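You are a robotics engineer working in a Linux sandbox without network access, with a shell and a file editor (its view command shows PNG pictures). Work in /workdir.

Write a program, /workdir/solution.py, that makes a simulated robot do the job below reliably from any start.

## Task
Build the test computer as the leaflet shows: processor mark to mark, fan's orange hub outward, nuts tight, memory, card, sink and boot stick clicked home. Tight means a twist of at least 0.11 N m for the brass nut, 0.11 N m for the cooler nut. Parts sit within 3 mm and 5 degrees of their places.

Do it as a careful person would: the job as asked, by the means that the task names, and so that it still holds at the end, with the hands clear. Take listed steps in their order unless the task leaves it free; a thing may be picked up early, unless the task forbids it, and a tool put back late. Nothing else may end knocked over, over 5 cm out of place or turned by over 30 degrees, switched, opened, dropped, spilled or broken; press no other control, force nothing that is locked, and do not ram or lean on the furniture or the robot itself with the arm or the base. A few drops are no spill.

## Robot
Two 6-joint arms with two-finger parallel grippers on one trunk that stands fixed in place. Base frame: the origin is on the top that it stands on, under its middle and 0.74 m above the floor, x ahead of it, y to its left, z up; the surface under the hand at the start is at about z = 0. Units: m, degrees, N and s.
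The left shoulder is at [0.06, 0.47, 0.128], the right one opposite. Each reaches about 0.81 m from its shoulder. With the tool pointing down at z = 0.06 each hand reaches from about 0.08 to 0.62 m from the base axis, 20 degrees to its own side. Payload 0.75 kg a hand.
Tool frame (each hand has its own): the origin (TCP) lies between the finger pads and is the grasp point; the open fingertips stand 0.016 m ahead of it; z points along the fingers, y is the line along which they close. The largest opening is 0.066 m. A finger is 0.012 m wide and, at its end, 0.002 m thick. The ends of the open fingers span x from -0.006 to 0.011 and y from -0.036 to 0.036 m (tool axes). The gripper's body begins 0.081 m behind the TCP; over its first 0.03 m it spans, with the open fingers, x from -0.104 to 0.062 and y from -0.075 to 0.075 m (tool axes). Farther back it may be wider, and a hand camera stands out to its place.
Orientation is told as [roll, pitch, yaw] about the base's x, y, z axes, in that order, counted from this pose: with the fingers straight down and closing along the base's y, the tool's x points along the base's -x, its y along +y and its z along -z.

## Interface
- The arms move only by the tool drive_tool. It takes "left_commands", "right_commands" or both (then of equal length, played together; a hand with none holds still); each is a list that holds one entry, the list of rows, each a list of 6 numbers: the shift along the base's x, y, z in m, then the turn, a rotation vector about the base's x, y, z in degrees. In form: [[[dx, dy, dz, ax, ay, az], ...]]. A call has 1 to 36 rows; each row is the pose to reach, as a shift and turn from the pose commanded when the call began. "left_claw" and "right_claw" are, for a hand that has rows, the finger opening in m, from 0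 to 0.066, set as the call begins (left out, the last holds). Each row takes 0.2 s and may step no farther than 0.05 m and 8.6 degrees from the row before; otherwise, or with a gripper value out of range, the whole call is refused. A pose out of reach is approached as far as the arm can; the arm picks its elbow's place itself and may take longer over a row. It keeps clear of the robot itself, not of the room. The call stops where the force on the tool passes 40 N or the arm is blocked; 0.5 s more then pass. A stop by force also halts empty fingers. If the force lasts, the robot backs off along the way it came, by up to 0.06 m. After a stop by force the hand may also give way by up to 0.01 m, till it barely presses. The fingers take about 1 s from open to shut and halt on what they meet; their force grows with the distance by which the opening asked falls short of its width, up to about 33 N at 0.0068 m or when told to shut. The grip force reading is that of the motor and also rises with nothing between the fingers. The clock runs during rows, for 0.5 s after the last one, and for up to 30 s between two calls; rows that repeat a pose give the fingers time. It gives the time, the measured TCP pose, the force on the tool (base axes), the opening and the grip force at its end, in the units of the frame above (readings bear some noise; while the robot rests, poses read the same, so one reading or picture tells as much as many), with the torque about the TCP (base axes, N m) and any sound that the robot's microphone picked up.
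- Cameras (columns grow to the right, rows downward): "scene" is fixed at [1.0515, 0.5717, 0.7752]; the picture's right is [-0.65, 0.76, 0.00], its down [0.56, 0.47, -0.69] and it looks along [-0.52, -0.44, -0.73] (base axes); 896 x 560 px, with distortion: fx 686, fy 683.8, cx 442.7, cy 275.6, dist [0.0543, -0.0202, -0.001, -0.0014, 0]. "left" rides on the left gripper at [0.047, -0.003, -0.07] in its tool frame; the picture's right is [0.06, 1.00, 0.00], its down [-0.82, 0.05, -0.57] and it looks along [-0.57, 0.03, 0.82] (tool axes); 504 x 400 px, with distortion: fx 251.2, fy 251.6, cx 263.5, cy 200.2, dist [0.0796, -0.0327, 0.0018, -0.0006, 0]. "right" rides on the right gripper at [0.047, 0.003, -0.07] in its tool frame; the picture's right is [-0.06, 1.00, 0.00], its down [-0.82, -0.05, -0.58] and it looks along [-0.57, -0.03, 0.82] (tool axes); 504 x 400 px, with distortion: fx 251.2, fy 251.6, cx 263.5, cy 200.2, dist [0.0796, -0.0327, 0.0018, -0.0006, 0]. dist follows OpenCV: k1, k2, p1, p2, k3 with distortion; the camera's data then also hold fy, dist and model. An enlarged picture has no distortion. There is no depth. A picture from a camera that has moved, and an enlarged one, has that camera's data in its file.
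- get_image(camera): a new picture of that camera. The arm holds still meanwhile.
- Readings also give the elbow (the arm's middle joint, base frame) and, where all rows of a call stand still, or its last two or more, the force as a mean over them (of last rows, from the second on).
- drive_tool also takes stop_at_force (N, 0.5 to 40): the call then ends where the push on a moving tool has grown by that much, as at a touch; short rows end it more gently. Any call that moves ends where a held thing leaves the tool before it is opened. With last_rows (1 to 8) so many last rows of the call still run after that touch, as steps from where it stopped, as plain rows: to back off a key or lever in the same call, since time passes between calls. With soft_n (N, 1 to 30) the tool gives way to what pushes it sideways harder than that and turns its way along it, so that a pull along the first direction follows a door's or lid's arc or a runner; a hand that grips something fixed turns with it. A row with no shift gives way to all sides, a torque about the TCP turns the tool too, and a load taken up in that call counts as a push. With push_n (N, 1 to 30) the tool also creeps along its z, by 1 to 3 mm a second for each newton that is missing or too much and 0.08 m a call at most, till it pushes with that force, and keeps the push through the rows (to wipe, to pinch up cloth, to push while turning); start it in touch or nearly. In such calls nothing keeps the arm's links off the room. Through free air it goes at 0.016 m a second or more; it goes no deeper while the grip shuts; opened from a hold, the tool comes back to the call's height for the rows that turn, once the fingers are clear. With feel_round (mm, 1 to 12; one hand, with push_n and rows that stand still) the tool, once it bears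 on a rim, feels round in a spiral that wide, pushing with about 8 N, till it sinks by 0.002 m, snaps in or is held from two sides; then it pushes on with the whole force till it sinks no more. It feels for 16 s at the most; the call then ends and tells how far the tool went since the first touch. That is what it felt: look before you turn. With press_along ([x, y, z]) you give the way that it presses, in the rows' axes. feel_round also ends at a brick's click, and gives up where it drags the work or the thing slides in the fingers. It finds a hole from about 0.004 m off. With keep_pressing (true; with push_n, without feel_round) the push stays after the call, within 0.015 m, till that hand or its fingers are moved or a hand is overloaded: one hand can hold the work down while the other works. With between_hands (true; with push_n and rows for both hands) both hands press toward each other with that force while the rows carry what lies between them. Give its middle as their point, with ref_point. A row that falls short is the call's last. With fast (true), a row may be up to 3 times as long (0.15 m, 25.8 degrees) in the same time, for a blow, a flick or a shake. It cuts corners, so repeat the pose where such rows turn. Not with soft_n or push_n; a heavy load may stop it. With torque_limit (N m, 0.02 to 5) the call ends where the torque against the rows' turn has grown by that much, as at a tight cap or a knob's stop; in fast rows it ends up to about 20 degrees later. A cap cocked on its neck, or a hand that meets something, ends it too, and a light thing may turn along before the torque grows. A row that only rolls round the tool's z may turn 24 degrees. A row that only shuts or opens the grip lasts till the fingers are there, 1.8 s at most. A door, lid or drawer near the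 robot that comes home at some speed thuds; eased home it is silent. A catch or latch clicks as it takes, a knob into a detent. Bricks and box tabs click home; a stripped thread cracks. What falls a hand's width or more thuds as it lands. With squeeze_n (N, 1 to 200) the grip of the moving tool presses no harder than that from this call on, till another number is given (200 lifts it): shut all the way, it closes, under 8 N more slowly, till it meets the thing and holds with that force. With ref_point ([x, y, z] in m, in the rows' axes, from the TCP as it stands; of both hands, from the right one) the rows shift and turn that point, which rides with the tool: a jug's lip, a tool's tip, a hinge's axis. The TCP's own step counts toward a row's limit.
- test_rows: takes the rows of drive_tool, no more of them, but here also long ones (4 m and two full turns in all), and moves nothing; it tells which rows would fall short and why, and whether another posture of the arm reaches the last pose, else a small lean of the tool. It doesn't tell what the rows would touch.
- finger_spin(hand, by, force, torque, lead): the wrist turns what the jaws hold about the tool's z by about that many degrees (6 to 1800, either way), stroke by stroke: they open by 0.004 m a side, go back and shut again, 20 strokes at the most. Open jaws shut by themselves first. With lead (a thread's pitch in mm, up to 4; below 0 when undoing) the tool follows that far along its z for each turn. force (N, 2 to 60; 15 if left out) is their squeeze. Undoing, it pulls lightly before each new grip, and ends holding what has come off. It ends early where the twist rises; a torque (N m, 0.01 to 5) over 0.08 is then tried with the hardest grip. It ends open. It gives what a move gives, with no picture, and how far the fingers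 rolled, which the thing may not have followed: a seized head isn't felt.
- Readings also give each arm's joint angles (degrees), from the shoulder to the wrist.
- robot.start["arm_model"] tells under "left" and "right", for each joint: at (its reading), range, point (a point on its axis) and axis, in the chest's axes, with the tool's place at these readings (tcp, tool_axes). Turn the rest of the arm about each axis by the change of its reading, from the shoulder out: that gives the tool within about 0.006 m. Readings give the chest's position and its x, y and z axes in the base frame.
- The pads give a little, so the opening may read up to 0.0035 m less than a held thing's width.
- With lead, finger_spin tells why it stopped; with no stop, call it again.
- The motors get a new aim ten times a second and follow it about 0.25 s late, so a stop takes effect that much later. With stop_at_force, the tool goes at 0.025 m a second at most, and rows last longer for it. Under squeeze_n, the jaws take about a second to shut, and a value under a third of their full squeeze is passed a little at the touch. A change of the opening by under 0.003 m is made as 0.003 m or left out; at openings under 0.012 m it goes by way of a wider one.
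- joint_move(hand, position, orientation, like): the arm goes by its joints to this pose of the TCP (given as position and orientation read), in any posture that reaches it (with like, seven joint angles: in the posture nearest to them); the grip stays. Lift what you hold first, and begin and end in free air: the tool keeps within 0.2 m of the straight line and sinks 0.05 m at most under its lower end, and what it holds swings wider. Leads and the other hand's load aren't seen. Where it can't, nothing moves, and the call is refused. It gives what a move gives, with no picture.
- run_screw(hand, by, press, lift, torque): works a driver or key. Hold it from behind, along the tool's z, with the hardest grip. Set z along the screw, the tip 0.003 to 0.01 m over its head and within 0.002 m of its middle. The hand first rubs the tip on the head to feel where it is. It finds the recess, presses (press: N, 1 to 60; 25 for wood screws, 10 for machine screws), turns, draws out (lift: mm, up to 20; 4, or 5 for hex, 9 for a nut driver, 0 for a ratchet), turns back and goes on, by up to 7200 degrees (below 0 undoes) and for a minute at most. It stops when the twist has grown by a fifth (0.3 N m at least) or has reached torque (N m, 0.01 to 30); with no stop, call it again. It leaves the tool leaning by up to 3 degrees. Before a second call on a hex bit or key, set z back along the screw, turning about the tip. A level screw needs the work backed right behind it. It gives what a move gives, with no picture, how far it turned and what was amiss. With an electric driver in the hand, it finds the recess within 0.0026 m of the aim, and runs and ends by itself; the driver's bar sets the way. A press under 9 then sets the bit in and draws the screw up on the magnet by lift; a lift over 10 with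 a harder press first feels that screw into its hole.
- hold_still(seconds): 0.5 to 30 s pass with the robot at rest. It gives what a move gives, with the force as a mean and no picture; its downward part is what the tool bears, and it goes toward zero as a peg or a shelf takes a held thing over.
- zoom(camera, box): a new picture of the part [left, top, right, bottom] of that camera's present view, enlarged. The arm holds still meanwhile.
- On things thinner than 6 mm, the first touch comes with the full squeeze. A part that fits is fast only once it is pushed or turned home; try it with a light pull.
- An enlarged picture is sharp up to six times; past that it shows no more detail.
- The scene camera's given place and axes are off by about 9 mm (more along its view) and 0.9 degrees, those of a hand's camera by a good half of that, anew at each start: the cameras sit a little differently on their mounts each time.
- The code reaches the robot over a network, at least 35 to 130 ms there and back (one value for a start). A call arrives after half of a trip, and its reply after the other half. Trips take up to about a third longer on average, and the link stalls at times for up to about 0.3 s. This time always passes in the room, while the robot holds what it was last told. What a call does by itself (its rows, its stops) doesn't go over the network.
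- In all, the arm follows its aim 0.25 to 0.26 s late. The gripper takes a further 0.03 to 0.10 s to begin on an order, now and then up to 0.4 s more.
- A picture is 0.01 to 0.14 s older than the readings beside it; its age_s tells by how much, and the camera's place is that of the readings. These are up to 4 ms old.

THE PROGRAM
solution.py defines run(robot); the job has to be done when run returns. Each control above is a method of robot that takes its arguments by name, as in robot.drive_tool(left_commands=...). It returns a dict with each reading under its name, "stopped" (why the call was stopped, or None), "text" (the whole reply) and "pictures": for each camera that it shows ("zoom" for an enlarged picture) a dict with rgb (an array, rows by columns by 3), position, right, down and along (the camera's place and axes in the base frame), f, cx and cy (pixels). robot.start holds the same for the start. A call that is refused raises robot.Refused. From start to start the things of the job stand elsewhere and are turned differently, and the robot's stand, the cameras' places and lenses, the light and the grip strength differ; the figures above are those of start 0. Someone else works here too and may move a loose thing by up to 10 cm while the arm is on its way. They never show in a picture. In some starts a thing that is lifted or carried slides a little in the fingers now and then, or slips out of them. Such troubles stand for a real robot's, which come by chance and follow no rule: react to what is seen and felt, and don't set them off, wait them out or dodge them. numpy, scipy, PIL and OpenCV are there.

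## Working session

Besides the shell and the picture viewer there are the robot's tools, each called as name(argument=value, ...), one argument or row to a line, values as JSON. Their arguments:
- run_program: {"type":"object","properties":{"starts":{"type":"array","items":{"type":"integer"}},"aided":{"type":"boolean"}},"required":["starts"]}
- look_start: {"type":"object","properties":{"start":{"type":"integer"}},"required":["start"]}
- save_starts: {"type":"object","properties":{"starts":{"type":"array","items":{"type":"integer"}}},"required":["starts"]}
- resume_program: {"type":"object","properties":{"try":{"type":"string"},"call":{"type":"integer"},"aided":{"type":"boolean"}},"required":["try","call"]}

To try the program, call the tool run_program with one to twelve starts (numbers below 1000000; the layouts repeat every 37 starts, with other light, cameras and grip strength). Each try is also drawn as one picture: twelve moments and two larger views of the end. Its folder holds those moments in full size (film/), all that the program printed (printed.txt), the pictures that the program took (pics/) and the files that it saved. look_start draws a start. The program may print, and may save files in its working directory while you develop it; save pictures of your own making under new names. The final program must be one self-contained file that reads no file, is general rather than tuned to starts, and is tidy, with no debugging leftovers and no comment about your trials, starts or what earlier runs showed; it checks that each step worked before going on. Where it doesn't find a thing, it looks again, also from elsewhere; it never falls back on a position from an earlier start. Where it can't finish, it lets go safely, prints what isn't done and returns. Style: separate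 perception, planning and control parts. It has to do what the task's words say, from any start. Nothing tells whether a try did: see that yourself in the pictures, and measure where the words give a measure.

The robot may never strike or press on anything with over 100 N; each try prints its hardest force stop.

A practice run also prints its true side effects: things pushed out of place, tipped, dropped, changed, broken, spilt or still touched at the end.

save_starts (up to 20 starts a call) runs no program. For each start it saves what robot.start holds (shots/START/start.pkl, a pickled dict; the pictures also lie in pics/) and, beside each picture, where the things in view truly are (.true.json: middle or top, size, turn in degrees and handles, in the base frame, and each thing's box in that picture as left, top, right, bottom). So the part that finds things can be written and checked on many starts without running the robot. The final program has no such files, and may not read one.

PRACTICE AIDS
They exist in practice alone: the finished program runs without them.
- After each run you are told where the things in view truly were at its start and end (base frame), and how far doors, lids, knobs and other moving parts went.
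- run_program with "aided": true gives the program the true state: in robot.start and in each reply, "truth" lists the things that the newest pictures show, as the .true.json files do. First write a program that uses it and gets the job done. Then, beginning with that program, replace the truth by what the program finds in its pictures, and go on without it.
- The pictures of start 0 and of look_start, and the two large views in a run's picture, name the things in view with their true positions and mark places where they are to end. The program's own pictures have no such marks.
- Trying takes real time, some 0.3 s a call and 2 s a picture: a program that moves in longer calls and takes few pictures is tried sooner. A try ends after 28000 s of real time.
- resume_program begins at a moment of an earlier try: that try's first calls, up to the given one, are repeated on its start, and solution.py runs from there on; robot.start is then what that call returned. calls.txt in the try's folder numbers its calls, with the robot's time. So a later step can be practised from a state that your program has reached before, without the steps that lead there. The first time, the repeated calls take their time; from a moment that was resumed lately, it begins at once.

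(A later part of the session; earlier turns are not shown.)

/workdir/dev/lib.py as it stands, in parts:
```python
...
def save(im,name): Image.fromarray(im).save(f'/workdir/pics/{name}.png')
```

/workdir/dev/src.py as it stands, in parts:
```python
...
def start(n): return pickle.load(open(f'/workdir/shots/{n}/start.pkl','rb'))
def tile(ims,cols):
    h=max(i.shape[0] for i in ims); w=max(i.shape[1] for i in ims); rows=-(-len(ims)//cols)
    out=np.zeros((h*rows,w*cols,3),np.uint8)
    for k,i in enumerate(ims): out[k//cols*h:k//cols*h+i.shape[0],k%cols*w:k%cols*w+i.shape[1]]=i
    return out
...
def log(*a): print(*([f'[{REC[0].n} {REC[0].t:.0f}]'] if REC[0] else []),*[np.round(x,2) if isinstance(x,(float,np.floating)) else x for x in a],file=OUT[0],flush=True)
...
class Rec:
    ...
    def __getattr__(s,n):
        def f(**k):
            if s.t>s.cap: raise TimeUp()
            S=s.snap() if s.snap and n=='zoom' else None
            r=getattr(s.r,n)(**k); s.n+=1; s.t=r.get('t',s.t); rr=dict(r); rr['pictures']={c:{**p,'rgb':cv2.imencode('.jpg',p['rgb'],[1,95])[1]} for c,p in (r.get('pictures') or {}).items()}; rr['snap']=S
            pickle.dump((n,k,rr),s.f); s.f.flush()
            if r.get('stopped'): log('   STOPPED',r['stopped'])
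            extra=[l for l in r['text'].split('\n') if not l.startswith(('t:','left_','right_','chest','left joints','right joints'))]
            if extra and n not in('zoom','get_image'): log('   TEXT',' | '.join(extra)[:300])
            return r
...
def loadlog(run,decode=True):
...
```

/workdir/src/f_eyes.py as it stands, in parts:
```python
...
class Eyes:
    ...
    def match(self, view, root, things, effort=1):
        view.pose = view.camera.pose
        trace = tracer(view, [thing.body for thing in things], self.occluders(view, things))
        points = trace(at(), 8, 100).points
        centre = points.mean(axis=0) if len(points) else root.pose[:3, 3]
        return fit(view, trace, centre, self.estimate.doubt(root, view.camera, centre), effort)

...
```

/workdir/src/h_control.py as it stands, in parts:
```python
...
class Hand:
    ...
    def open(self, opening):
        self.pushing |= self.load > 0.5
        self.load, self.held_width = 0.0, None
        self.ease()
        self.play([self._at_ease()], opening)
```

```bash
cd /workdir; sed -i "s/'#|guess|haul/'#|crept|guess|haul/" lg; for d in runs/016_*; do echo == ${d: -3}; grep -h -E 'TROUBLE|UNSEEN|STOPPED|REFUSED|FAILED' $d/log.txt | grep -v 'FAILED Trace' | sed -e 's/  */ /g' | cut -c1-110 | head -22; done
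```

```text
== 148
[214 252] TROUBLE Trouble("the brass nut doesn't go into its place") 
[334 490] TROUBLE Missing("the fingers don't get round the brass nut") 
[464 770] REFUSED it found no way there; nothing moved
[465 771] REFUSED it found no way there; nothing moved
[546 861] STOPPED stopped in row 6 (left hand): the held thing left the tool; the commanded pose is now the me
[546 861] TROUBLE Dropped('it slipped out of the left hand') 
[718 1110] STOPPED stopped in row 1 (right hand): the held thing left the tool; the commanded pose is now the 
[718 1110] TROUBLE Dropped('it slipped out of the right hand') 
[996 1594] TROUBLE Missing("the cooler nut isn't where it was") 
[1026 1680] TROUBLE Missing("the cooler nut isn't where it was") 
[1056 1760] TROUBLE Missing("the cooler nut isn't where it was") 
[1088 1851] TROUBLE Missing("the cooler nut isn't where it was") 
[1120 1943] TROUBLE Missing("the cooler nut isn't where it was") 
[1153 2032] TROUBLE Missing("the cooler nut isn't where it was") 
[1186 2122] TROUBLE Missing("the cooler nut isn't where it was") 
[1220 2223] TROUBLE Missing("the cooler nut isn't where it was") 
== 149
== 150
[777 1408] STOPPED stopped (right hand): the force on the tool passed its limit at 40 N (the readings are from
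[1008 1793] REFUSED it found no way there; nothing moved
[1009 1794] REFUSED it found no way there; nothing moved
== 151
[79 107] STOPPED stopped in row 13 (right hand): the held thing left the tool; the commanded pose is now the m
[79 107] TROUBLE Dropped('it slipped out of the right hand') 
[163 669] TROUBLE Missing("the main board isn't found") 
[242 1231] TROUBLE Missing("the main board isn't found") 
[320 1888] TROUBLE Missing("the main board isn't found") 
== 152
[338 781] REFUSED it found no way there; nothing moved
[339 783] REFUSED it found no way there; nothing moved
[1066 1999] STOPPED stopped (right hand): the force on the tool passed its limit at 41 N (the readings are fro
[1214 2291] REFUSED it found no way there; nothing moved
[1215 2292] REFUSED it found no way there; nothing moved
[1216 2294] REFUSED it found no way there; nothing moved
== 153
[327 594] REFUSED it found no way there; nothing moved
[329 596] REFUSED it found no way there; nothing moved
[330 597] REFUSED it found no way there; nothing moved
[414 683] STOPPED stopped (left hand): the force on the tool passed its limit at 40 N (the readings are from a
[1114 1763] STOPPED stopped (right hand): the force on the tool passed its limit at 42 N (the readings are fro
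[1248 2024] STOPPED stopped in row 21 (left hand): the held thing left the tool; the commanded pose is now the
[1250 2026] TROUBLE Missing("the brass nut isn't on its stud") 
[1290 2129] STOPPED stopped in row 23 (left hand): the held thing left the tool; the commanded pose is now the
[1292 2132] TROUBLE Missing("the brass nut isn't on its stud") 
== 154
[998 1766] STOPPED stopped in row 3 (right hand): the held thing left the tool; the commanded pose is now the 
[998 1766] TROUBLE Dropped('it slipped out of the right hand') 
[1205 2015] TROUBLE Trouble("the memory stick doesn't go into its place") 
[1314 2108] TROUBLE Trouble("the memory stick doesn't go into its place") 
[1422 2199] TROUBLE Trouble("the memory stick doesn't go into its place") 
[1526 2288] TROUBLE Trouble("the memory stick doesn't go into its place") 
== 155
[118 151] TROUBLE Missing("the fingers don't get round the brass nut") 
[1168 1876] TROUBLE Trouble("the memory stick isn't home") 
[1195 1967] TROUBLE Trouble('no room for the hand') 
[1218 2018] TROUBLE Trouble('no room for the hand') 
[1229 2079] TROUBLE Trouble('no room for the hand') 
[1241 2142] TROUBLE Trouble('no room for the hand') 
[1254 2206] TROUBLE Trouble('no room for the hand') 
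[1267 2279] TROUBLE Trouble('no room for the hand') 
== 158
[913 1615] STOPPED stopped (right hand): the force on the tool passed its limit at 40 N (the readings are from
== 162
[627 1078] TROUBLE Missing("the cooler nut isn't where it was") 
[652 1123] STOPPED stopped in row 9 (left hand): the held thing left the tool; the commanded pose is now the m
[652 1123] TROUBLE Dropped('it slipped out of the left hand') 
[687 1189] TROUBLE Missing("the fingers don't get round the cooler nut") 
[701 1256] TROUBLE Missing("the cooler nut isn't where it was") 
[728 1342] REFUSED it found no way there; nothing moved
[729 1343] REFUSED it found no way there; nothing moved
[730 1344] REFUSED it found no way there; nothing moved
[734 1348] TROUBLE NoRoute('no way to bring the cooler nut to its place') 
[750 1408] TROUBLE Trouble('the left arm is blocked') 
[766 1470] TROUBLE Trouble('the left arm is blocked') 
[782 1529] TROUBLE Trouble('the left arm is blocked') 
[789 1567] TROUBLE Missing("the cooler nut isn't where it was") 
[831 1753] REFUSED it found no way there; nothing moved
[832 1754] REFUSED it found no way there; nothing moved
[833 1755] REFUSED it found no way there; nothing moved
[834 1756] REFUSED it found no way there; nothing moved
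[835 1756] REFUSED it found no way there; nothing moved
[836 1757] REFUSED it found no way there; nothing moved
[839 1759] REFUSED it found no way there; nothing moved
[840 1760] REFUSED it found no way there; nothing moved
[841 1761] REFUSED it found no way there; nothing moved
== 164
[373 639] TROUBLE Missing('the fingers missed the coin cell') 
[1285 2131] REFUSED it found no way there; nothing moved
[1286 2132] REFUSED it found no way there; nothing moved
[1288 2134] REFUSED it found no way there; nothing moved
[1385 2220] TROUBLE Trouble("the slim drive doesn't go into its place") 
== 166
[100 125] TROUBLE Missing("the fingers don't get round the brass nut") 
[128 176] TROUBLE Missing("the fingers don't get round the brass nut") 
[158 228] TROUBLE Missing("the fingers don't get round the brass nut") 
[189 281] TROUBLE Missing("the fingers don't get round the brass nut") 
[218 330] TROUBLE Missing("the fingers don't get round the brass nut") 
[247 378] TROUBLE Missing("the fingers don't get round the brass nut") 
[273 424] TROUBLE Missing("the fingers don't get round the brass nut") 
[298 468] TROUBLE Missing("the fingers don't get round the brass nut") 
[1246 2162] REFUSED it found no way there; nothing moved
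[1247 2164] REFUSED it found no way there; nothing moved
[1248 2165] REFUSED it found no way there; nothing moved
[1249 2166] REFUSED it found no way there; nothing moved
```

```bash
cd /workdir; for d in runs/016_*; do echo ${d: -3} $(stat -c %y $d/ov/000.jpg | cut -c12-19) $(stat -c %y $d/log.txt | cut -c12-19) $(ls $d/ov | wc -l); done; cat > dev/times.py <<'EOF'
from src import *
import collections
L=loadlog(sys.argv[1],False); t=0; T=collections.Counter(); N=collections.Counter()
for n,k,r in L[1:]:
    dt=r.get('t',t)-t; t+=dt
    key=n
    if n=='drive_tool':
        h='left' if 'left_commands' in k else 'right'; rows=len(k[h+'_commands'][0]); claw=k.get(h+'_claw')
        key=f'drive {"1" if rows==1 else "<8" if rows<8 else "<20" if rows<20 else "long"} {"shut" if claw==0 else "claw" if claw else ""}'
    T[key]+=dt; N[key]+=1
for k in T: print(k,N[k],round(T[k]),round(T[k]/N[k],2))
EOF
./py dev/times.py 016_start150; grep -h -E 'STROKE|TWIST' runs/016_start150/log.txt runs/016_start152/log.txt | sed -e 's/  */ /g' | cut -c1-150
```

```text
148 04:11:48 06:51:01 543
149 04:12:21 07:11:52 451
150 04:12:49 06:50:41 447
151 04:12:53 06:28:03 161
152 04:12:54 07:11:49 416
153 04:11:49 07:14:47 449
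154 04:12:19 07:29:06 452
155 04:12:20 07:02:31 445
158 04:11:49 06:56:45 457
162 04:11:50 06:41:34 502
164 04:12:53 07:17:59 565
166 04:12:21 06:58:57 524
hold_still 1 3 2.6
get_image 3 0 0.0
drive <20  43 197 4.59
joint_move 419 418 1.0
zoom 268 0 0.0
drive long claw 48 275 5.74
drive 1 shut 23 27 1.16
drive <8  53 70 1.33
drive 1 claw 32 41 1.27
drive long  16 127 7.94
drive <20 claw 87 270 3.1
drive long shut 44 243 5.52
drive <8 claw 2 2 1.25
drive <20 shut 76 224 2.94
drive <8 shut 2 5 2.45
drive 1  2 2 1.1
[118 141] STROKE right 180.0 0.12
[157 313] TWIST True 0.06 23.7 [0.03 0.03 0.06 0.03 0.18 0.12]
[190 346] STROKE left 150.0 7.46
[243 523] TWIST True 0.09 23.7 [-0.01 0.02 -0.06 -0.04 0.09 0.08]
[440 717] STROKE left 90.0 30.17
[518 961] TWIST True 0.13 23.7 [0.09 0.06 0.03 0.09 0.05 0.12]
[569 1038] STROKE right 52.5 44.84
[674 1265] TWIST True 0.1 21.7 [0.04 0.04 0.05 0.08 0.14 0.1 0.07 0.17]
[951 1611] STROKE left 180.0 0.17
[985 1764] TWIST True 0.08 23.7 [ 0. 0. -0.01 -0.03 0.11 0.09]
[137 189] STROKE right 180.0 0.06
[188 421] TWIST False 0.1 23.7 [0.05 0.03 0.07 0.07 0.01 0.08]
[191 421] STROKE right 180.0 0.06
[210 493] TWIST True 0.1 23.7 [0.07 0.09 0.04 0.04 0.13 0.12]
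[246 554] STROKE left 82.5 22.5
[317 755] TWIST True 0.09 23.7 [ 0.03 -0.01 0.05 0.11 0.05 0.1 ]
[585 1129] STROKE left 67.5 30.18
[670 1351] TWIST True 0.1 23.7 [-0.01 0. 0.01 0.06 0.12 0.11]
[737 1457] STROKE right 45.0 37.23
[877 1751] TWIST True 0.07 21.7 [0.09 0.02 0.05 0.09 0.07 0.07 0.03 0.09 0.09 0.11]
[1151 2088] STROKE left 180.0 0.01
[1192 2262] TWIST True 0.11 23.7 [-0.02 -0.05 -0.02 0.14 0.07 0.1 ]
```

```bash
cd /workdir; cat > /tmp/f.py <<'EOF'
from src import *
import os
d='/workdir/runs/016_start158'
# real-time stamps of overlays against sim time
import re
for d in ['/workdir/runs/016_start158','/workdir/runs/016_start154']:
  out=[]; t0=None
  for l in open(d+'/log.txt'):
    m=re.match(r'\[(\d+) (\d+)\]\s+#(\d+)',l)
    if m and os.path.exists(f'{d}/ov/{int(m[3]):03d}.jpg'):
        rt=os.stat(f'{d}/ov/{int(m[3]):03d}.jpg').st_mtime; t0=t0 or rt
        out.append((int(m[1]),int(m[2]),round(rt-t0)))
  print(out[::45],out[-1])
EOF
./py /tmp/f.py; nproc
```

```text
[(4, 3, 0), (90, 118, 383), (168, 325, 1220), (295, 587, 2435), (431, 793, 3258), (528, 908, 3682), (709, 1248, 5420), (894, 1599, 7438), (1017, 1748, 8200), (1131, 1996, 9472), (1216, 2081, 9820)] (1228, 2090, 9878)
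[(4, 3, 0), (122, 175, 660), (208, 400, 1573), (332, 648, 2665), (462, 785, 3291), (586, 959, 3884), (743, 1278, 5479), (1006, 1775, 8569), (1145, 1962, 9427), (1342, 2131, 10653), (1534, 2293, 11773)] (1534, 2293, 11773)
2
```

```bash
cd /workdir; ./lg 016_start162 | awk '/===== 8/,/===== 9/' | cut -c1-150 | head -60; ./lg 016_start162 | grep SURVEY | cut -c1-400; grep SURVEY runs/016_start162/log.txt | sed -e 's/  */ /g'
```

```text
[622 1065] ===== 8 cooler nut
[622 1065] ROUTE cooler nut [('l', 1, 22), ('l', 3, 22)] False
cooler nut: the cooler nut isn't where it was
[627 1078] TROUBLE Missing("the cooler nut isn't where it was") 
[638 1095] locate cooler nut 8 0.55 1.09 3 [ 31.2 443.4 20. -176.2 -8.8 -4.1]
[648 1116] grip cooler nut 14.6 15.7 33.1
[651 1118] taken [ 0.2 -1.82 -8.4 ] 14.6 [-2.3 -0. 1.3 0.1 -0.5 -0.2]
[652 1123] STOPPED stopped in row 9 (left hand): the held thing left the tool; the commanded pose is now the measured one
[652 1123] TEXT stopped in row 9 (left hand): the held thing left the tool; the commanded pose is now the measured one
cooler nut: it slipped out of the left hand
[652 1123] TROUBLE Dropped('it slipped out of the left hand') 
[663 1153] locate cooler nut 13 0.66 1.38 3 [-10.2 454. 19.8 179.9 -0.9 1.5]
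[670 1176] BLOCKED [-0.54 -0.23 -4.28] [-7.5 2.75 10.89]
[677 1181] BLOCKED [-0.32 0.19 -4.28] [-4.4 2.14 10.99]
[686 1188] BLOCKED [ 0.04 -0.47 -4.41] [-5.4 1.95 13.09]
cooler nut: the fingers don't get round the cooler nut
[687 1189] TROUBLE Missing("the fingers don't get round the cooler nut") 
[697 1220] locate cooler nut 13 0.9 2.04 3 [106.2 341.9 11.4 2.2 122.2 121.2]
cooler nut: the cooler nut isn't where it was
[701 1256] TROUBLE Missing("the cooler nut isn't where it was") 
[713 1291] locate cooler nut 13 0.89 1.95 2 [106.1 341.9 11.4 1.2 121.9 120.5]
[722 1333] grip cooler nut 12.7 12.9 33.3
[724 1334] taken [-0.29 0.89 -3.9 ] 12.7 [ 1. -0.1 -1.1 0.3 -0.7 -0.1]
[728 1342] REFUSED it found no way there; nothing moved
[729 1343] TEXT left hand out of reach, approached as far as the arm can: row 1 (row 1: the arm would meet the robot's body; short by 0.005 m and 0.0 
[729 1343] REFUSED it found no way there; nothing moved
[730 1344] TEXT left hand out of reach, approached as far as the arm can: row 1 (row 1: the arm would meet the robot's body; short by 0.006 m and 2.0 
[730 1344] REFUSED it found no way there; nothing moved
[731 1345] TEXT left hand out of reach, approached as far as the arm can: row 1 (row 1: the arm would meet the robot's body; short by 0.005 m and 1.0 
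cooler nut: no way to bring the cooler nut to its place
[734 1348] TROUBLE NoRoute('no way to bring the cooler nut to its place') 
[744 1364] locate cooler nut 13 0.88 2.03 3 [-230.9 498.4 6.9 59.5 -89.6 -96.5]
[744 1364] ROUTE cooler nut [('l', 7, 43), ('l', 11, 53)] False
[745 1396] TEXT left hand out of reach, approached as far as the arm can: row 7 (row 7: the arm would meet the robot's body; short by 0.004 m and 10.0
[747 1403] TEXT left hand out of reach, approached as far as the arm can: row 25 (row 25: the arm would meet the robot's body; short by 0.028 m and 0.
[749 1407] TEXT left hand out of reach, approached as far as the arm can: row 16 (row 16: the arm would meet the robot's body; short by 0.014 m and 0.
cooler nut: the left arm is blocked
[750 1408] TROUBLE Trouble('the left arm is blocked') 
[760 1427] locate cooler nut 13 0.88 1.99 3 [-231. 498.4 6.8 59.2 -89.4 -96.4]
[760 1427] ROUTE cooler nut [('l', 7, 43), ('l', 11, 53)] False
[761 1458] TEXT left hand out of reach, approached as far as the arm can: row 6 (row 6: the arm would meet the robot's body; short by 0.002 m and 3.0 
[763 1465] TEXT left hand out of reach, approached as far as the arm can: row 25 (row 25: the arm would meet the robot's body; short by 0.017 m and 0.
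[765 1469] TEXT left hand out of reach, approached as far as the arm can: row 16 (row 16: the arm would meet the robot's body; short by 0.013 m and 0.
cooler nut: the left arm is blocked
[766 1470] TROUBLE Trouble('the left arm is blocked') 
[776 1488] locate cooler nut 13 0.89 2.1 3 [-231.1 498.4 6.7 58.7 -89.8 -95.8]
[776 1488] ROUTE cooler nut [('l', 8, 43), ('l', 11, 53)] False
[777 1517] TEXT left hand out of reach, approached as far as the arm can: row 6 (row 6: the arm would meet the robot's body; short by 0.002 m and 3.0 
[779 1524] TEXT left hand out of reach, approached as far as the arm can: row 25 (row 25: the arm would meet the robot's body; short by 0.015 m and 0.
[781 1528] TEXT left hand out of reach, approached as far as the arm can: row 16 (row 16: the arm would meet the robot's body; short by 0.012 m and 0.
cooler nut: the left arm is blocked
[782 1529] TROUBLE Trouble('the left arm is blocked') 
[784 1530] FAILED Traceback (most recent call last):
 File "/workdir/dev/src.py", line 120, in drive_steps
 try: J.carry_out(J.steps[i])
 ~~~~~~~~~~~^^^^^^^^^^^^
 File "/workdir/src/j_job.py", line 211, in carry_out
 raise Trouble(f"giving up on the {step.title}")
src.Trouble: giving up on the cooler nut

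[90 174] SURVEY [('brass nut', array([145. , 258.8, 4. , 0.1, 0.1, -2.6])), ('brass nut', array([144.9, 221.9, 4. , 0.1, 0.2, 2.1])), ('brass nut', array([ 79. , 507. , 0
[90 174] SURVEY [('brass nut', array([145. , 258.8, 4. , 0.1, 0.1, -2.6])), ('brass nut', array([144.9, 221.9, 4. , 0.1, 0.2, 2.1])), ('brass nut', array([ 79. , 507. , 0.1, 0. , 0.1, 0. ])), ('cooler nut', array([136.7, 311.7, 3.7, 0. , 0.1, -4.3])), ('cooler nut', array([ 26.1, 444.8, 11.2, 0. , 0.4, -0. ])), ('chipset sink', array([ 90. , 299.7, 3.8, -0.4, -0.3, -0.1])), ('video card', array([-153.5, -397.7, 29.3, -126.4, 1. , 127.1]))]
```

View /workdir/runs/016_start162/film.png

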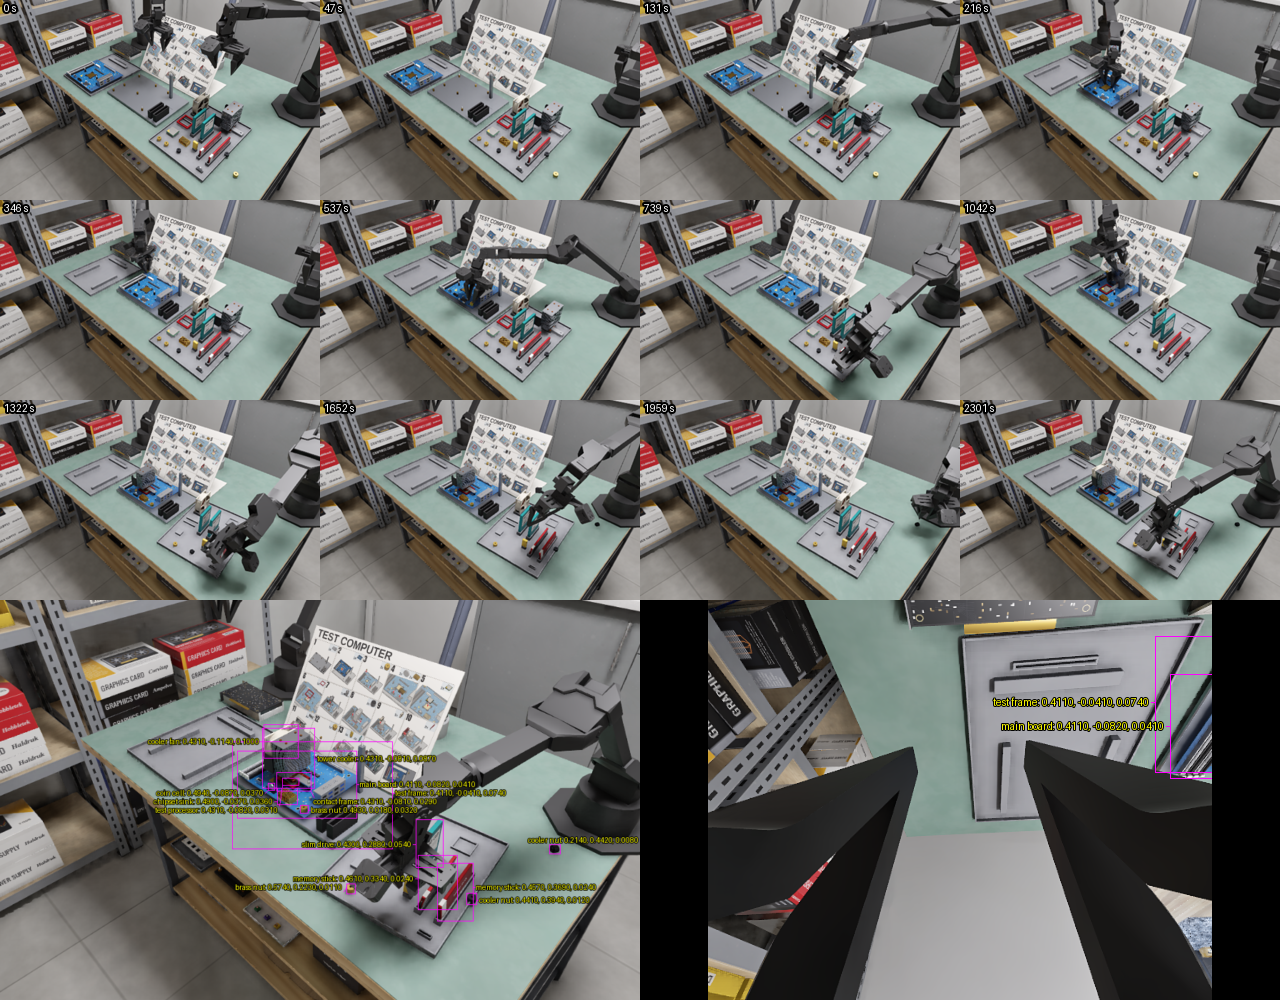

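```bash
cd /workdir; awk '/===== 8/,/===== 9/' runs/016_start162/log.txt | grep -v crept | sed -e 's/  */ /g' | cut -c1-130 | head -48 | grep -v guess
```

```text
[622 1065] ===== 8 cooler nut
[622 1065] ROUTE cooler nut [('l', 1, 22), ('l', 3, 22)] False
[626 1078] #262 left trays: ok s=0.71 n=315 z=2.4 [ 0. -0.2 0.4] [ 0.4 -0. 0.1]
[626 1078] #263 left cooler nut: NO s=0.18 n=127 z=2.5 [-2.4 0.7 0.4] [-0.1 0. -0. ]
[627 1078] #264 left trays: ok s=0.75 n=332 z=1.1 [-0. 0. -0.1] [0.1 0. 0. ]
[627 1078] #265 left cooler nut: NO s=0.41 n=129 z=1.9 [ 5.9 -1.8 -0.4] [-0.4 2.1 -1.7]
cooler nut: the cooler nut isn't where it was
[627 1078] TROUBLE Missing("the cooler nut isn't where it was") 
[629 1080] #266 scene frame: ok s=0.61 n=397 z=0.9 [0.2 0.2 0.1] [-0.1 -0. 0. ]
[631 1085] #267 scene trays: ok s=0.61 n=473 z=0.6 [-0. 0. 0.] [0. 0. 0.]
[632 1085] #268 scene cooler nut: ok s=0.76 n=132 z=1.7 [ 0.5 -0.1 -0.7] [-2.3 -4.3 -2. ]
[633 1085] #269 scene trays: NO s=0.29 n=424 z=1.1 [ 0. 0.1 -0. ] [-0. -0. -0.]
[633 1085] #270 scene frame: NO s=0.00 n=0 z=0.0 [0. 0. 0.] [0. 0. 0.]
[635 1092] #271 left trays: ok s=0.61 n=408 z=2.5 [ 0.2 0.8 -0.6] [ 0.4 -0.1 0.2]
[635 1092] #272 left frame: NO s=0.00 n=0 z=0.0 [0. 0. 0.] [0. 0. 0.]
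[638 1095] #273 left trays: ok s=0.78 n=368 z=2.2 [0.2 0.5 1.4] [ 0. -0. 0.1]
[638 1095] #274 left frame: NO s=0.00 n=0 z=0.0 [0. 0. 0.] [0. 0. 0.]
[638 1095] locate cooler nut 8 0.55 1.09 3 [ 31.2 443.4 20. -176.2 -8.8 -4.1]
[641 1109] #275 left trays: ok s=0.62 n=311 z=1.4 [ 0.1 0.1 -0.6] [ 0.2 -0.1 0. ]
[641 1109] #276 left cooler nut: NO s=0.41 n=86 z=0.4 [-0.3 0.2 0.3] [ 0. -0. -0.]
[642 1109] #277 left trays: ok s=0.63 n=306 z=1.1 [ 0.1 -0. -0.2] [ 0.1 -0.1 0. ]
[642 1109] #278 left cooler nut: ok s=0.52 n=89 z=1.6 [-0.4 -0.4 3.5] [ 0.4 -0.1 1.1]
[647 1115] at grasp 0.51 False [ 0.15 -0.01 -0.08] [-4. 1.22 1.3 ]
[648 1116] grip cooler nut 14.6 15.7 33.1
[650 1118] #279 left cooler nut: NO s=0.41 n=80 z=1.4 [ 0.7 0.8 -0.5] [-0.2 0.1 0. ]
[651 1118] #280 left cooler nut: ok s=0.52 n=76 z=0.6 [ 0.8 1.1 -2.2] [ 0.1 -0.1 0.2]
[651 1118] taken [ 0.2 -1.82 -8.4 ] 14.6 [-2.3 -0. 1.3 0.1 -0.5 -0.2]
[652 1123] STOPPED stopped in row 9 (left hand): the held thing left the tool; the commanded pose is now the measured one
[652 1123] TEXT stopped in row 9 (left hand): the held thing left the tool; the commanded pose is now the measured one
cooler nut: it slipped out of the left hand
[652 1123] TROUBLE Dropped('it slipped out of the left hand') 
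[654 1124] #281 scene frame: ok s=0.63 n=403 z=0.5 [0.1 0.1 0.1] [-0. -0. -0.]
[657 1128] #282 scene trays: NO s=0.18 n=459 z=0.1 [-0. -0. -0.] [-0. 0. 0.]
[658 1128] #283 scene cooler nut: ok s=0.79 n=133 z=0.5 [ 0. 0.2 -0. ] [-1.6 0.5 0. ]
[659 1128] #284 scene trays: NO s=0.13 n=437 z=0.2 [0. 0. 0.] [ 0. -0. -0.]
```

```bash
cd /workdir; cat > /tmp/f.py <<'EOF'
from src import *
L=loadlog('016_start162',False)
ims=[]
for i in (627,632,635,638,651,658):
    p=L[i][2]['pictures'].get('zoom')
    im=cv2.imdecode(p['rgb'],1); 
    if im.shape[1]>600: im=im[:,90:-90]
    im=cv2.resize(im,(504,396)); cv2.putText(im,str(i),(5,20),0,.7,(255,255,0),2); ims.append(im)
save(tile(ims,3),'t')
EOF
./py /tmp/f.py; python - <<'EOF'
import json
for n in range(20):
    T=json.load(open(f'/workdir/shots/{n}/pics/000_scene.true.json'))['things']; F=next(t for t in T if t['name']=='test frame')
    print(n,[(t['name'][0],round((t['centre'][0]-F['centre'][0])*1e3),round((t['centre'][1]-F['centre'][1])*1e3),round(t['centre'][2]*1e3),round(t['yaw'])) for t in T if 'nut' in t['name'] and (abs(t['centre'][0]-F['centre'][0]-.145)>.007 or abs(t['yaw']-90)>2)])
EOF
```

```text
0 []
1 [('b', 148, 292, 11, -9), ('c', 43, 454, 7, -4)]
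2 [('b', 184, 289, 7, -36), ('c', 187, 357, 7, -74)]
3 [('b', 154, 454, 7, 137), ('c', -109, 433, 11, -49)]
4 [('c', 147, 304, 11, -149)]
5 []
6 [('b', 181, 354, 7, -174)]
7 [('b', 185, 325, 7, -140), ('c', 132, 303, 11, -9), ('c', 134, 350, 11, -105)]
8 [('b', 74, 507, 7, 76), ('c', 185, 419, 7, -64)]
9 [('b', 182, 183, 7, -7)]
10 [('c', 130, 337, 11, 94)]
11 [('b', 185, 400, 7, 162), ('c', 158, 335, 11, 81), ('c', 118, 351, 11, -60)]
12 [('c', 132, 470, 7, -66)]
13 [('c', 185, 384, 7, -69), ('c', 131, 292, 11, -63)]
14 [('c', 137, 312, 11, 120)]
15 [('b', 181, 453, 7, 141), ('c', 130, 336, 11, 98), ('c', -60, 273, 11, -15)]
16 [('b', 150, 454, 7, 96), ('c', -62, 272, 11, 168)]
17 [('c', 172, 453, 7, 130)]
18 [('b', 184, 312, 7, -100), ('c', 184, 349, 7, -57)]
19 [('c', 155, 290, 11, 105), ('c', 151, 335, 11, 119)]
```

View /workdir/pics/t.png

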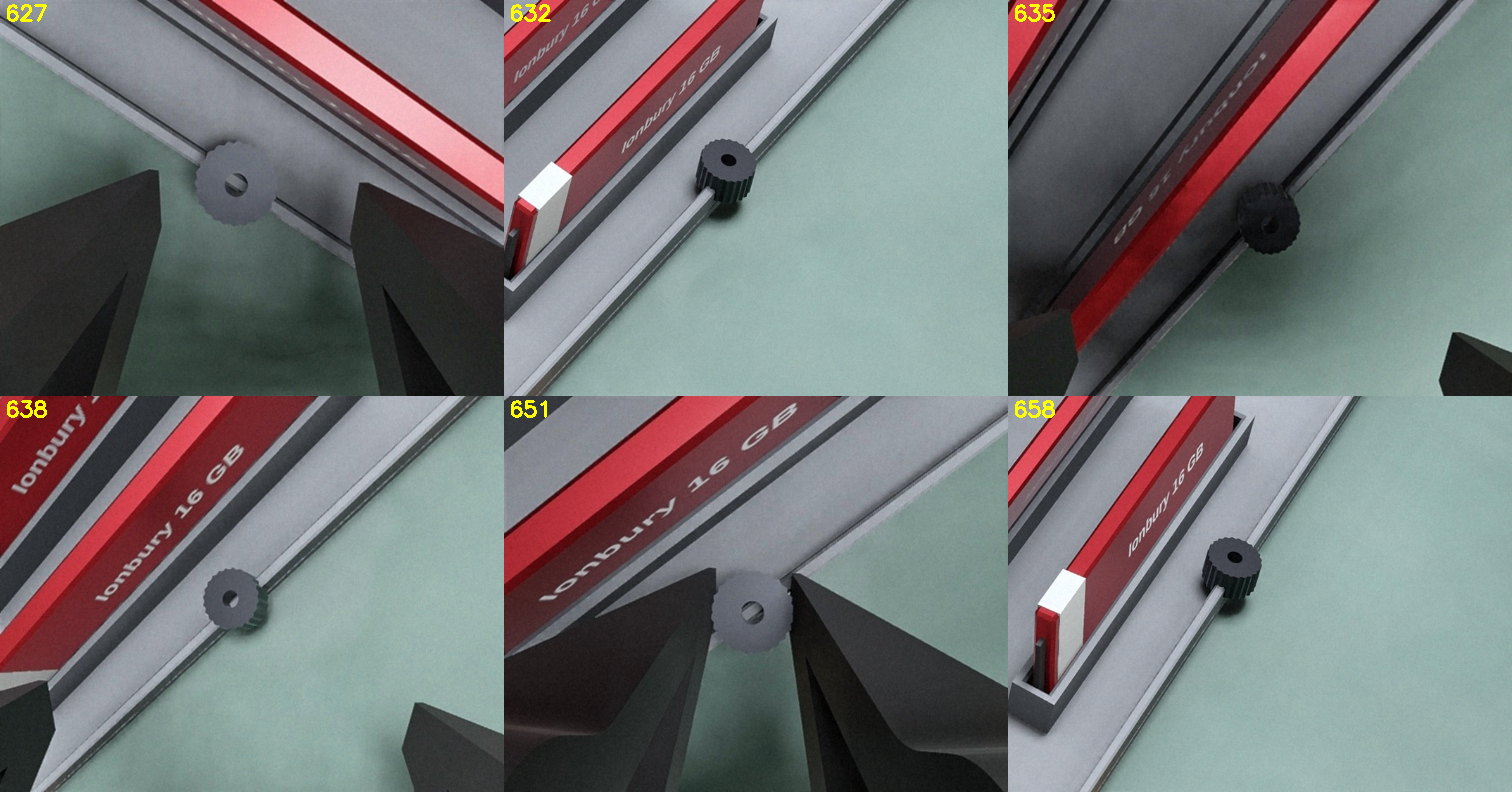

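```bash
cd /workdir; python - <<'EOF'
import json,glob
for n in (14,1,3,16,18):
  for cam in('scene','left'):
    J=json.load(open(f'/workdir/shots/{n}/pics/000_{cam}.true.json')); T=J['things']
    print(n,cam,[(t['name'][:7],[round(c*1e3) for c in t['centre']],round(t['yaw'])) for t in T if 'nut' in t['name'] or 'card' in t['name']])
EOF
cat > /tmp/f.py <<'EOF'
from src import *
a=start(14)['pictures']['scene']['rgb']; b=loadlog('016_start162',False)[0][2]['pictures']['scene']['rgb']
save(tile([cv2.resize(x[230:560,300:800],None,fx=1.5,fy=1.5) for x in(a,b)],2),'t')
EOF
./py /tmp/f.py
```

```text
14 scene [('brass n', [595, 162, 11], 90), ('brass n', [595, 199, 11], 90), ('cooler ', [587, 252, 11], 120), ('video c', [241, -477, 16], -91)]
14 left [('brass n', [595, 162, 11], 90), ('brass n', [595, 199, 11], 90), ('cooler ', [587, 252, 11], 120), ('video c', [241, -477, 16], -91)]
1 scene [('brass n', [598, 232, 11], -9), ('brass n', [595, 199, 11], 90), ('cooler ', [595, 273, 11], 90), ('cooler ', [493, 394, 7], -4)]
1 left [('brass n', [598, 232, 11], -9), ('brass n', [595, 199, 11], 90), ('cooler ', [595, 273, 11], 90), ('cooler ', [493, 394, 7], -4)]
3 scene [('brass n', [595, 162, 11], 90), ('brass n', [604, 394, 7], 137), ('cooler ', [595, 273, 11], 90), ('cooler ', [341, 373, 11], -49)]
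3 left [('brass n', [595, 162, 11], 90), ('brass n', [604, 394, 7], 137), ('cooler ', [595, 273, 11], 90), ('cooler ', [341, 373, 11], -49)]
16 scene [('brass n', [595, 162, 11], 90), ('brass n', [600, 394, 7], 96), ('cooler ', [595, 273, 11], 90), ('cooler ', [388, 212, 11], 168)]
16 left [('brass n', [595, 162, 11], 90), ('brass n', [600, 394, 7], 96), ('cooler ', [595, 273, 11], 90), ('cooler ', [388, 212, 11], 168)]
18 scene [('brass n', [634, 252, 7], -100), ('brass n', [595, 199, 11], 90), ('cooler ', [595, 273, 11], 90), ('cooler ', [634, 289, 7], -57)]
18 left [('brass n', [634, 252, 7], -100), ('brass n', [595, 199, 11], 90), ('cooler ', [595, 273, 11], 90), ('cooler ', [634, 289, 7], -57)]
```

View /workdir/pics/t.png

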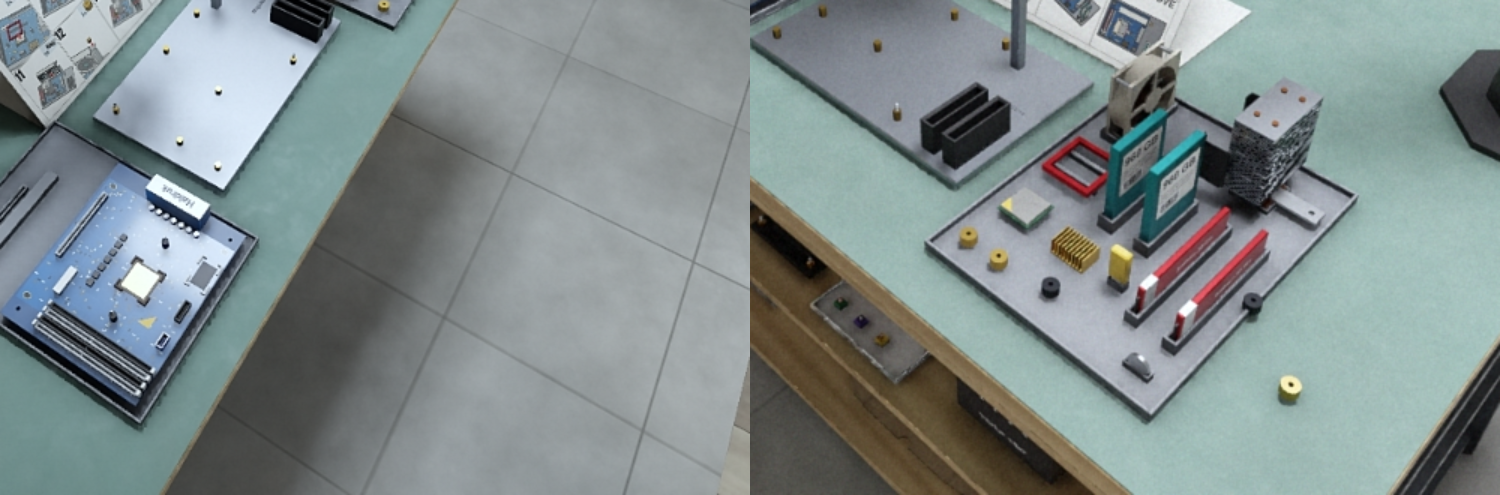

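```bash
cd /workdir; ./lg 016_start148 | awk '/===== 9/,/===== 10/' | cut -c1-150 | head -24; awk '/===== 9/,/===== 10/' runs/016_start148/log.txt | grep -v -E 'crept|guess' | sed -e 's/  */ /g' | cut -c1-130 | awk '/STROKE/,0' | head -24
```

```text
[926 1505] ===== 9 cooler nut
[926 1505] ROUTE cooler nut [('l', 8, 37), ('l', 7, 37), ('r', 3, 30), ('r', 3, 30)] False
[936 1535] grip cooler nut 14.6 15.7 33.1
[938 1537] taken [ 1.1 0.3 -4.4] 14.6 [ 0.4 0. -0.5 -0.1 -0.1 0. ]
[949 1549] ROUTE cooler nut [('r', 3, 38), ('r', 3, 38)] False
[957 1563] BLOCKED [-1.18 -0.33 -2.76] [5.01 5.49 1.4 ]
[968 1570] grip cooler nut 14.8 15.7 32.7
[971 1572] taken [-0.9 -0.2 -4.2] 14.8 [-1.4 -0. -1.4 0.1 -0.6 0.1]
[980 1580] enter 0 0.92
[991 1588] REVIEW cooler nut [T, False] True 4.2 4.41 [-0.2 -0.6 4.4 0.4 0. -0.3]
[991 1588] STROKE right 37.5 52.59
cooler nut: the cooler nut isn't where it was
[996 1594] TROUBLE Missing("the cooler nut isn't where it was") 
[1022 1669] locate cooler nut 5 0.83 -0.17 2 [ -5.6 -109.4 47.3 -0. -0.1 30.6]
[1022 1669] STROKE right 37.5 52.56
cooler nut: the cooler nut isn't where it was
[1026 1680] TROUBLE Missing("the cooler nut isn't where it was") 
[1052 1748] locate cooler nut 8 0.78 -0.07 2 [ -5.9 -109.5 47.4 -0.3 0. 45. ]
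[1052 1748] STROKE right 37.5 52.54
cooler nut: the cooler nut isn't where it was
[1056 1760] TROUBLE Missing("the cooler nut isn't where it was") 
[1084 1838] locate cooler nut 9 0.8 -0.12 2 [ -5.8 -109.5 47.4 -0.4 -0.1 30.4]
[1084 1838] STROKE right 37.5 52.53
cooler nut: the cooler nut isn't where it was
[991 1588] STROKE right 37.5 52.59
[995 1594] #365 right main board: ok s=0.58 n=239 z=1.4 [-0.2 0.2 -0.4] [-0.1 -0. 0.3]
[995 1594] #366 right cooler nut: NO s=0.39 n=162 z=0.9 [-0.3 -0.5 -0. ] [ 0. -0. 0.]
[996 1594] #367 right main board: ok s=0.60 n=245 z=0.8 [ 0. -0. -0.] [-0.1 -0. 0. ]
[996 1594] #368 right cooler nut: NO s=0.42 n=162 z=1.1 [-0.2 -0.6 -0.1] [-2.7 -2.3 2.6]
cooler nut: the cooler nut isn't where it was
[996 1594] TROUBLE Missing("the cooler nut isn't where it was") 
[999 1597] #369 scene frame: ok s=0.62 n=409 z=0.6 [ 0. -0.4 -0. ] [-0.1 -0. -0. ]
[1001 1602] #370 scene trays: ok s=0.73 n=435 z=1.0 [-0. 0. -0.] [-0. -0. -0.]
[1004 1619] #371 right trays: ok s=0.85 n=101 z=0.6 [ 0.2 -0.3 -0.4] [-0.1 -0. -0. ]
[1006 1619] #372 right cooler nut: NO s=0.29 n=139 z=1.1 [-1.1 0.1 0.2] [-0.5 0.4 2.6]
[1007 1619] #373 right cooler nut: NO s=0.10 n=90 z=1.6 [-0.9 1.6 -0.5] [-0.2 -1.2 0.5]
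[1010 1632] #374 right trays: ok s=0.84 n=230 z=1.2 [-0.7 0.2 -0.5] [-0.1 0.1 0. ]
[1011 1632] #375 right cooler nut: NO s=0.48 n=184 z=0.9 [-0.1 -0.4 -0.6] [ 2.1 -0. -2.4]
[1012 1632] #376 right cooler nut: NO s=0.45 n=192 z=1.0 [ 0. -0.2 -0.3] [-0.2 -1.3 3.9]
[1013 1632] #377 right cooler nut: NO s=0.15 n=189 z=0.8 [ 0. -0.6 -0.3] [ 0.1 -1.5 1.9]
[1015 1646] #378 right trays: ok s=0.80 n=218 z=1.0 [-0.6 -0.1 -0.3] [-0.1 0.1 0. ]
[1017 1646] #379 right cooler nut: ok s=0.53 n=174 z=0.7 [ 0. -0.1 -0.2] [-0.4 0.5 -2.9]
[1018 1646] #380 scene trays: NO s=0.45 n=219 z=1.1 [-0. 0. -0.1] [ 0. 0. -0.]
[1018 1646] #381 scene frame: ok s=0.59 n=356 z=1.1 [ 0.1 0.1 -0.1] [ 0. 0. -0.1]
[1020 1662] #382 right trays: NO s=0.00 n=0 z=0.0 [0. 0. 0.] [0. 0. 0.]
[1020 1662] #383 right frame: ok s=0.72 n=377 z=1.2 [-0.3 -0.5 -0.1] [-0.1 -0.1 0.1]
[1022 1669] #384 right trays: ok s=0.94 n=53 z=0.2 [-0. -0. -0.] [-0. -0. -0.]
[1022 1669] #385 right frame: ok s=0.67 n=469 z=1.1 [-0.2 0.2 -0.2] [-0. -0.1 0.1]
```

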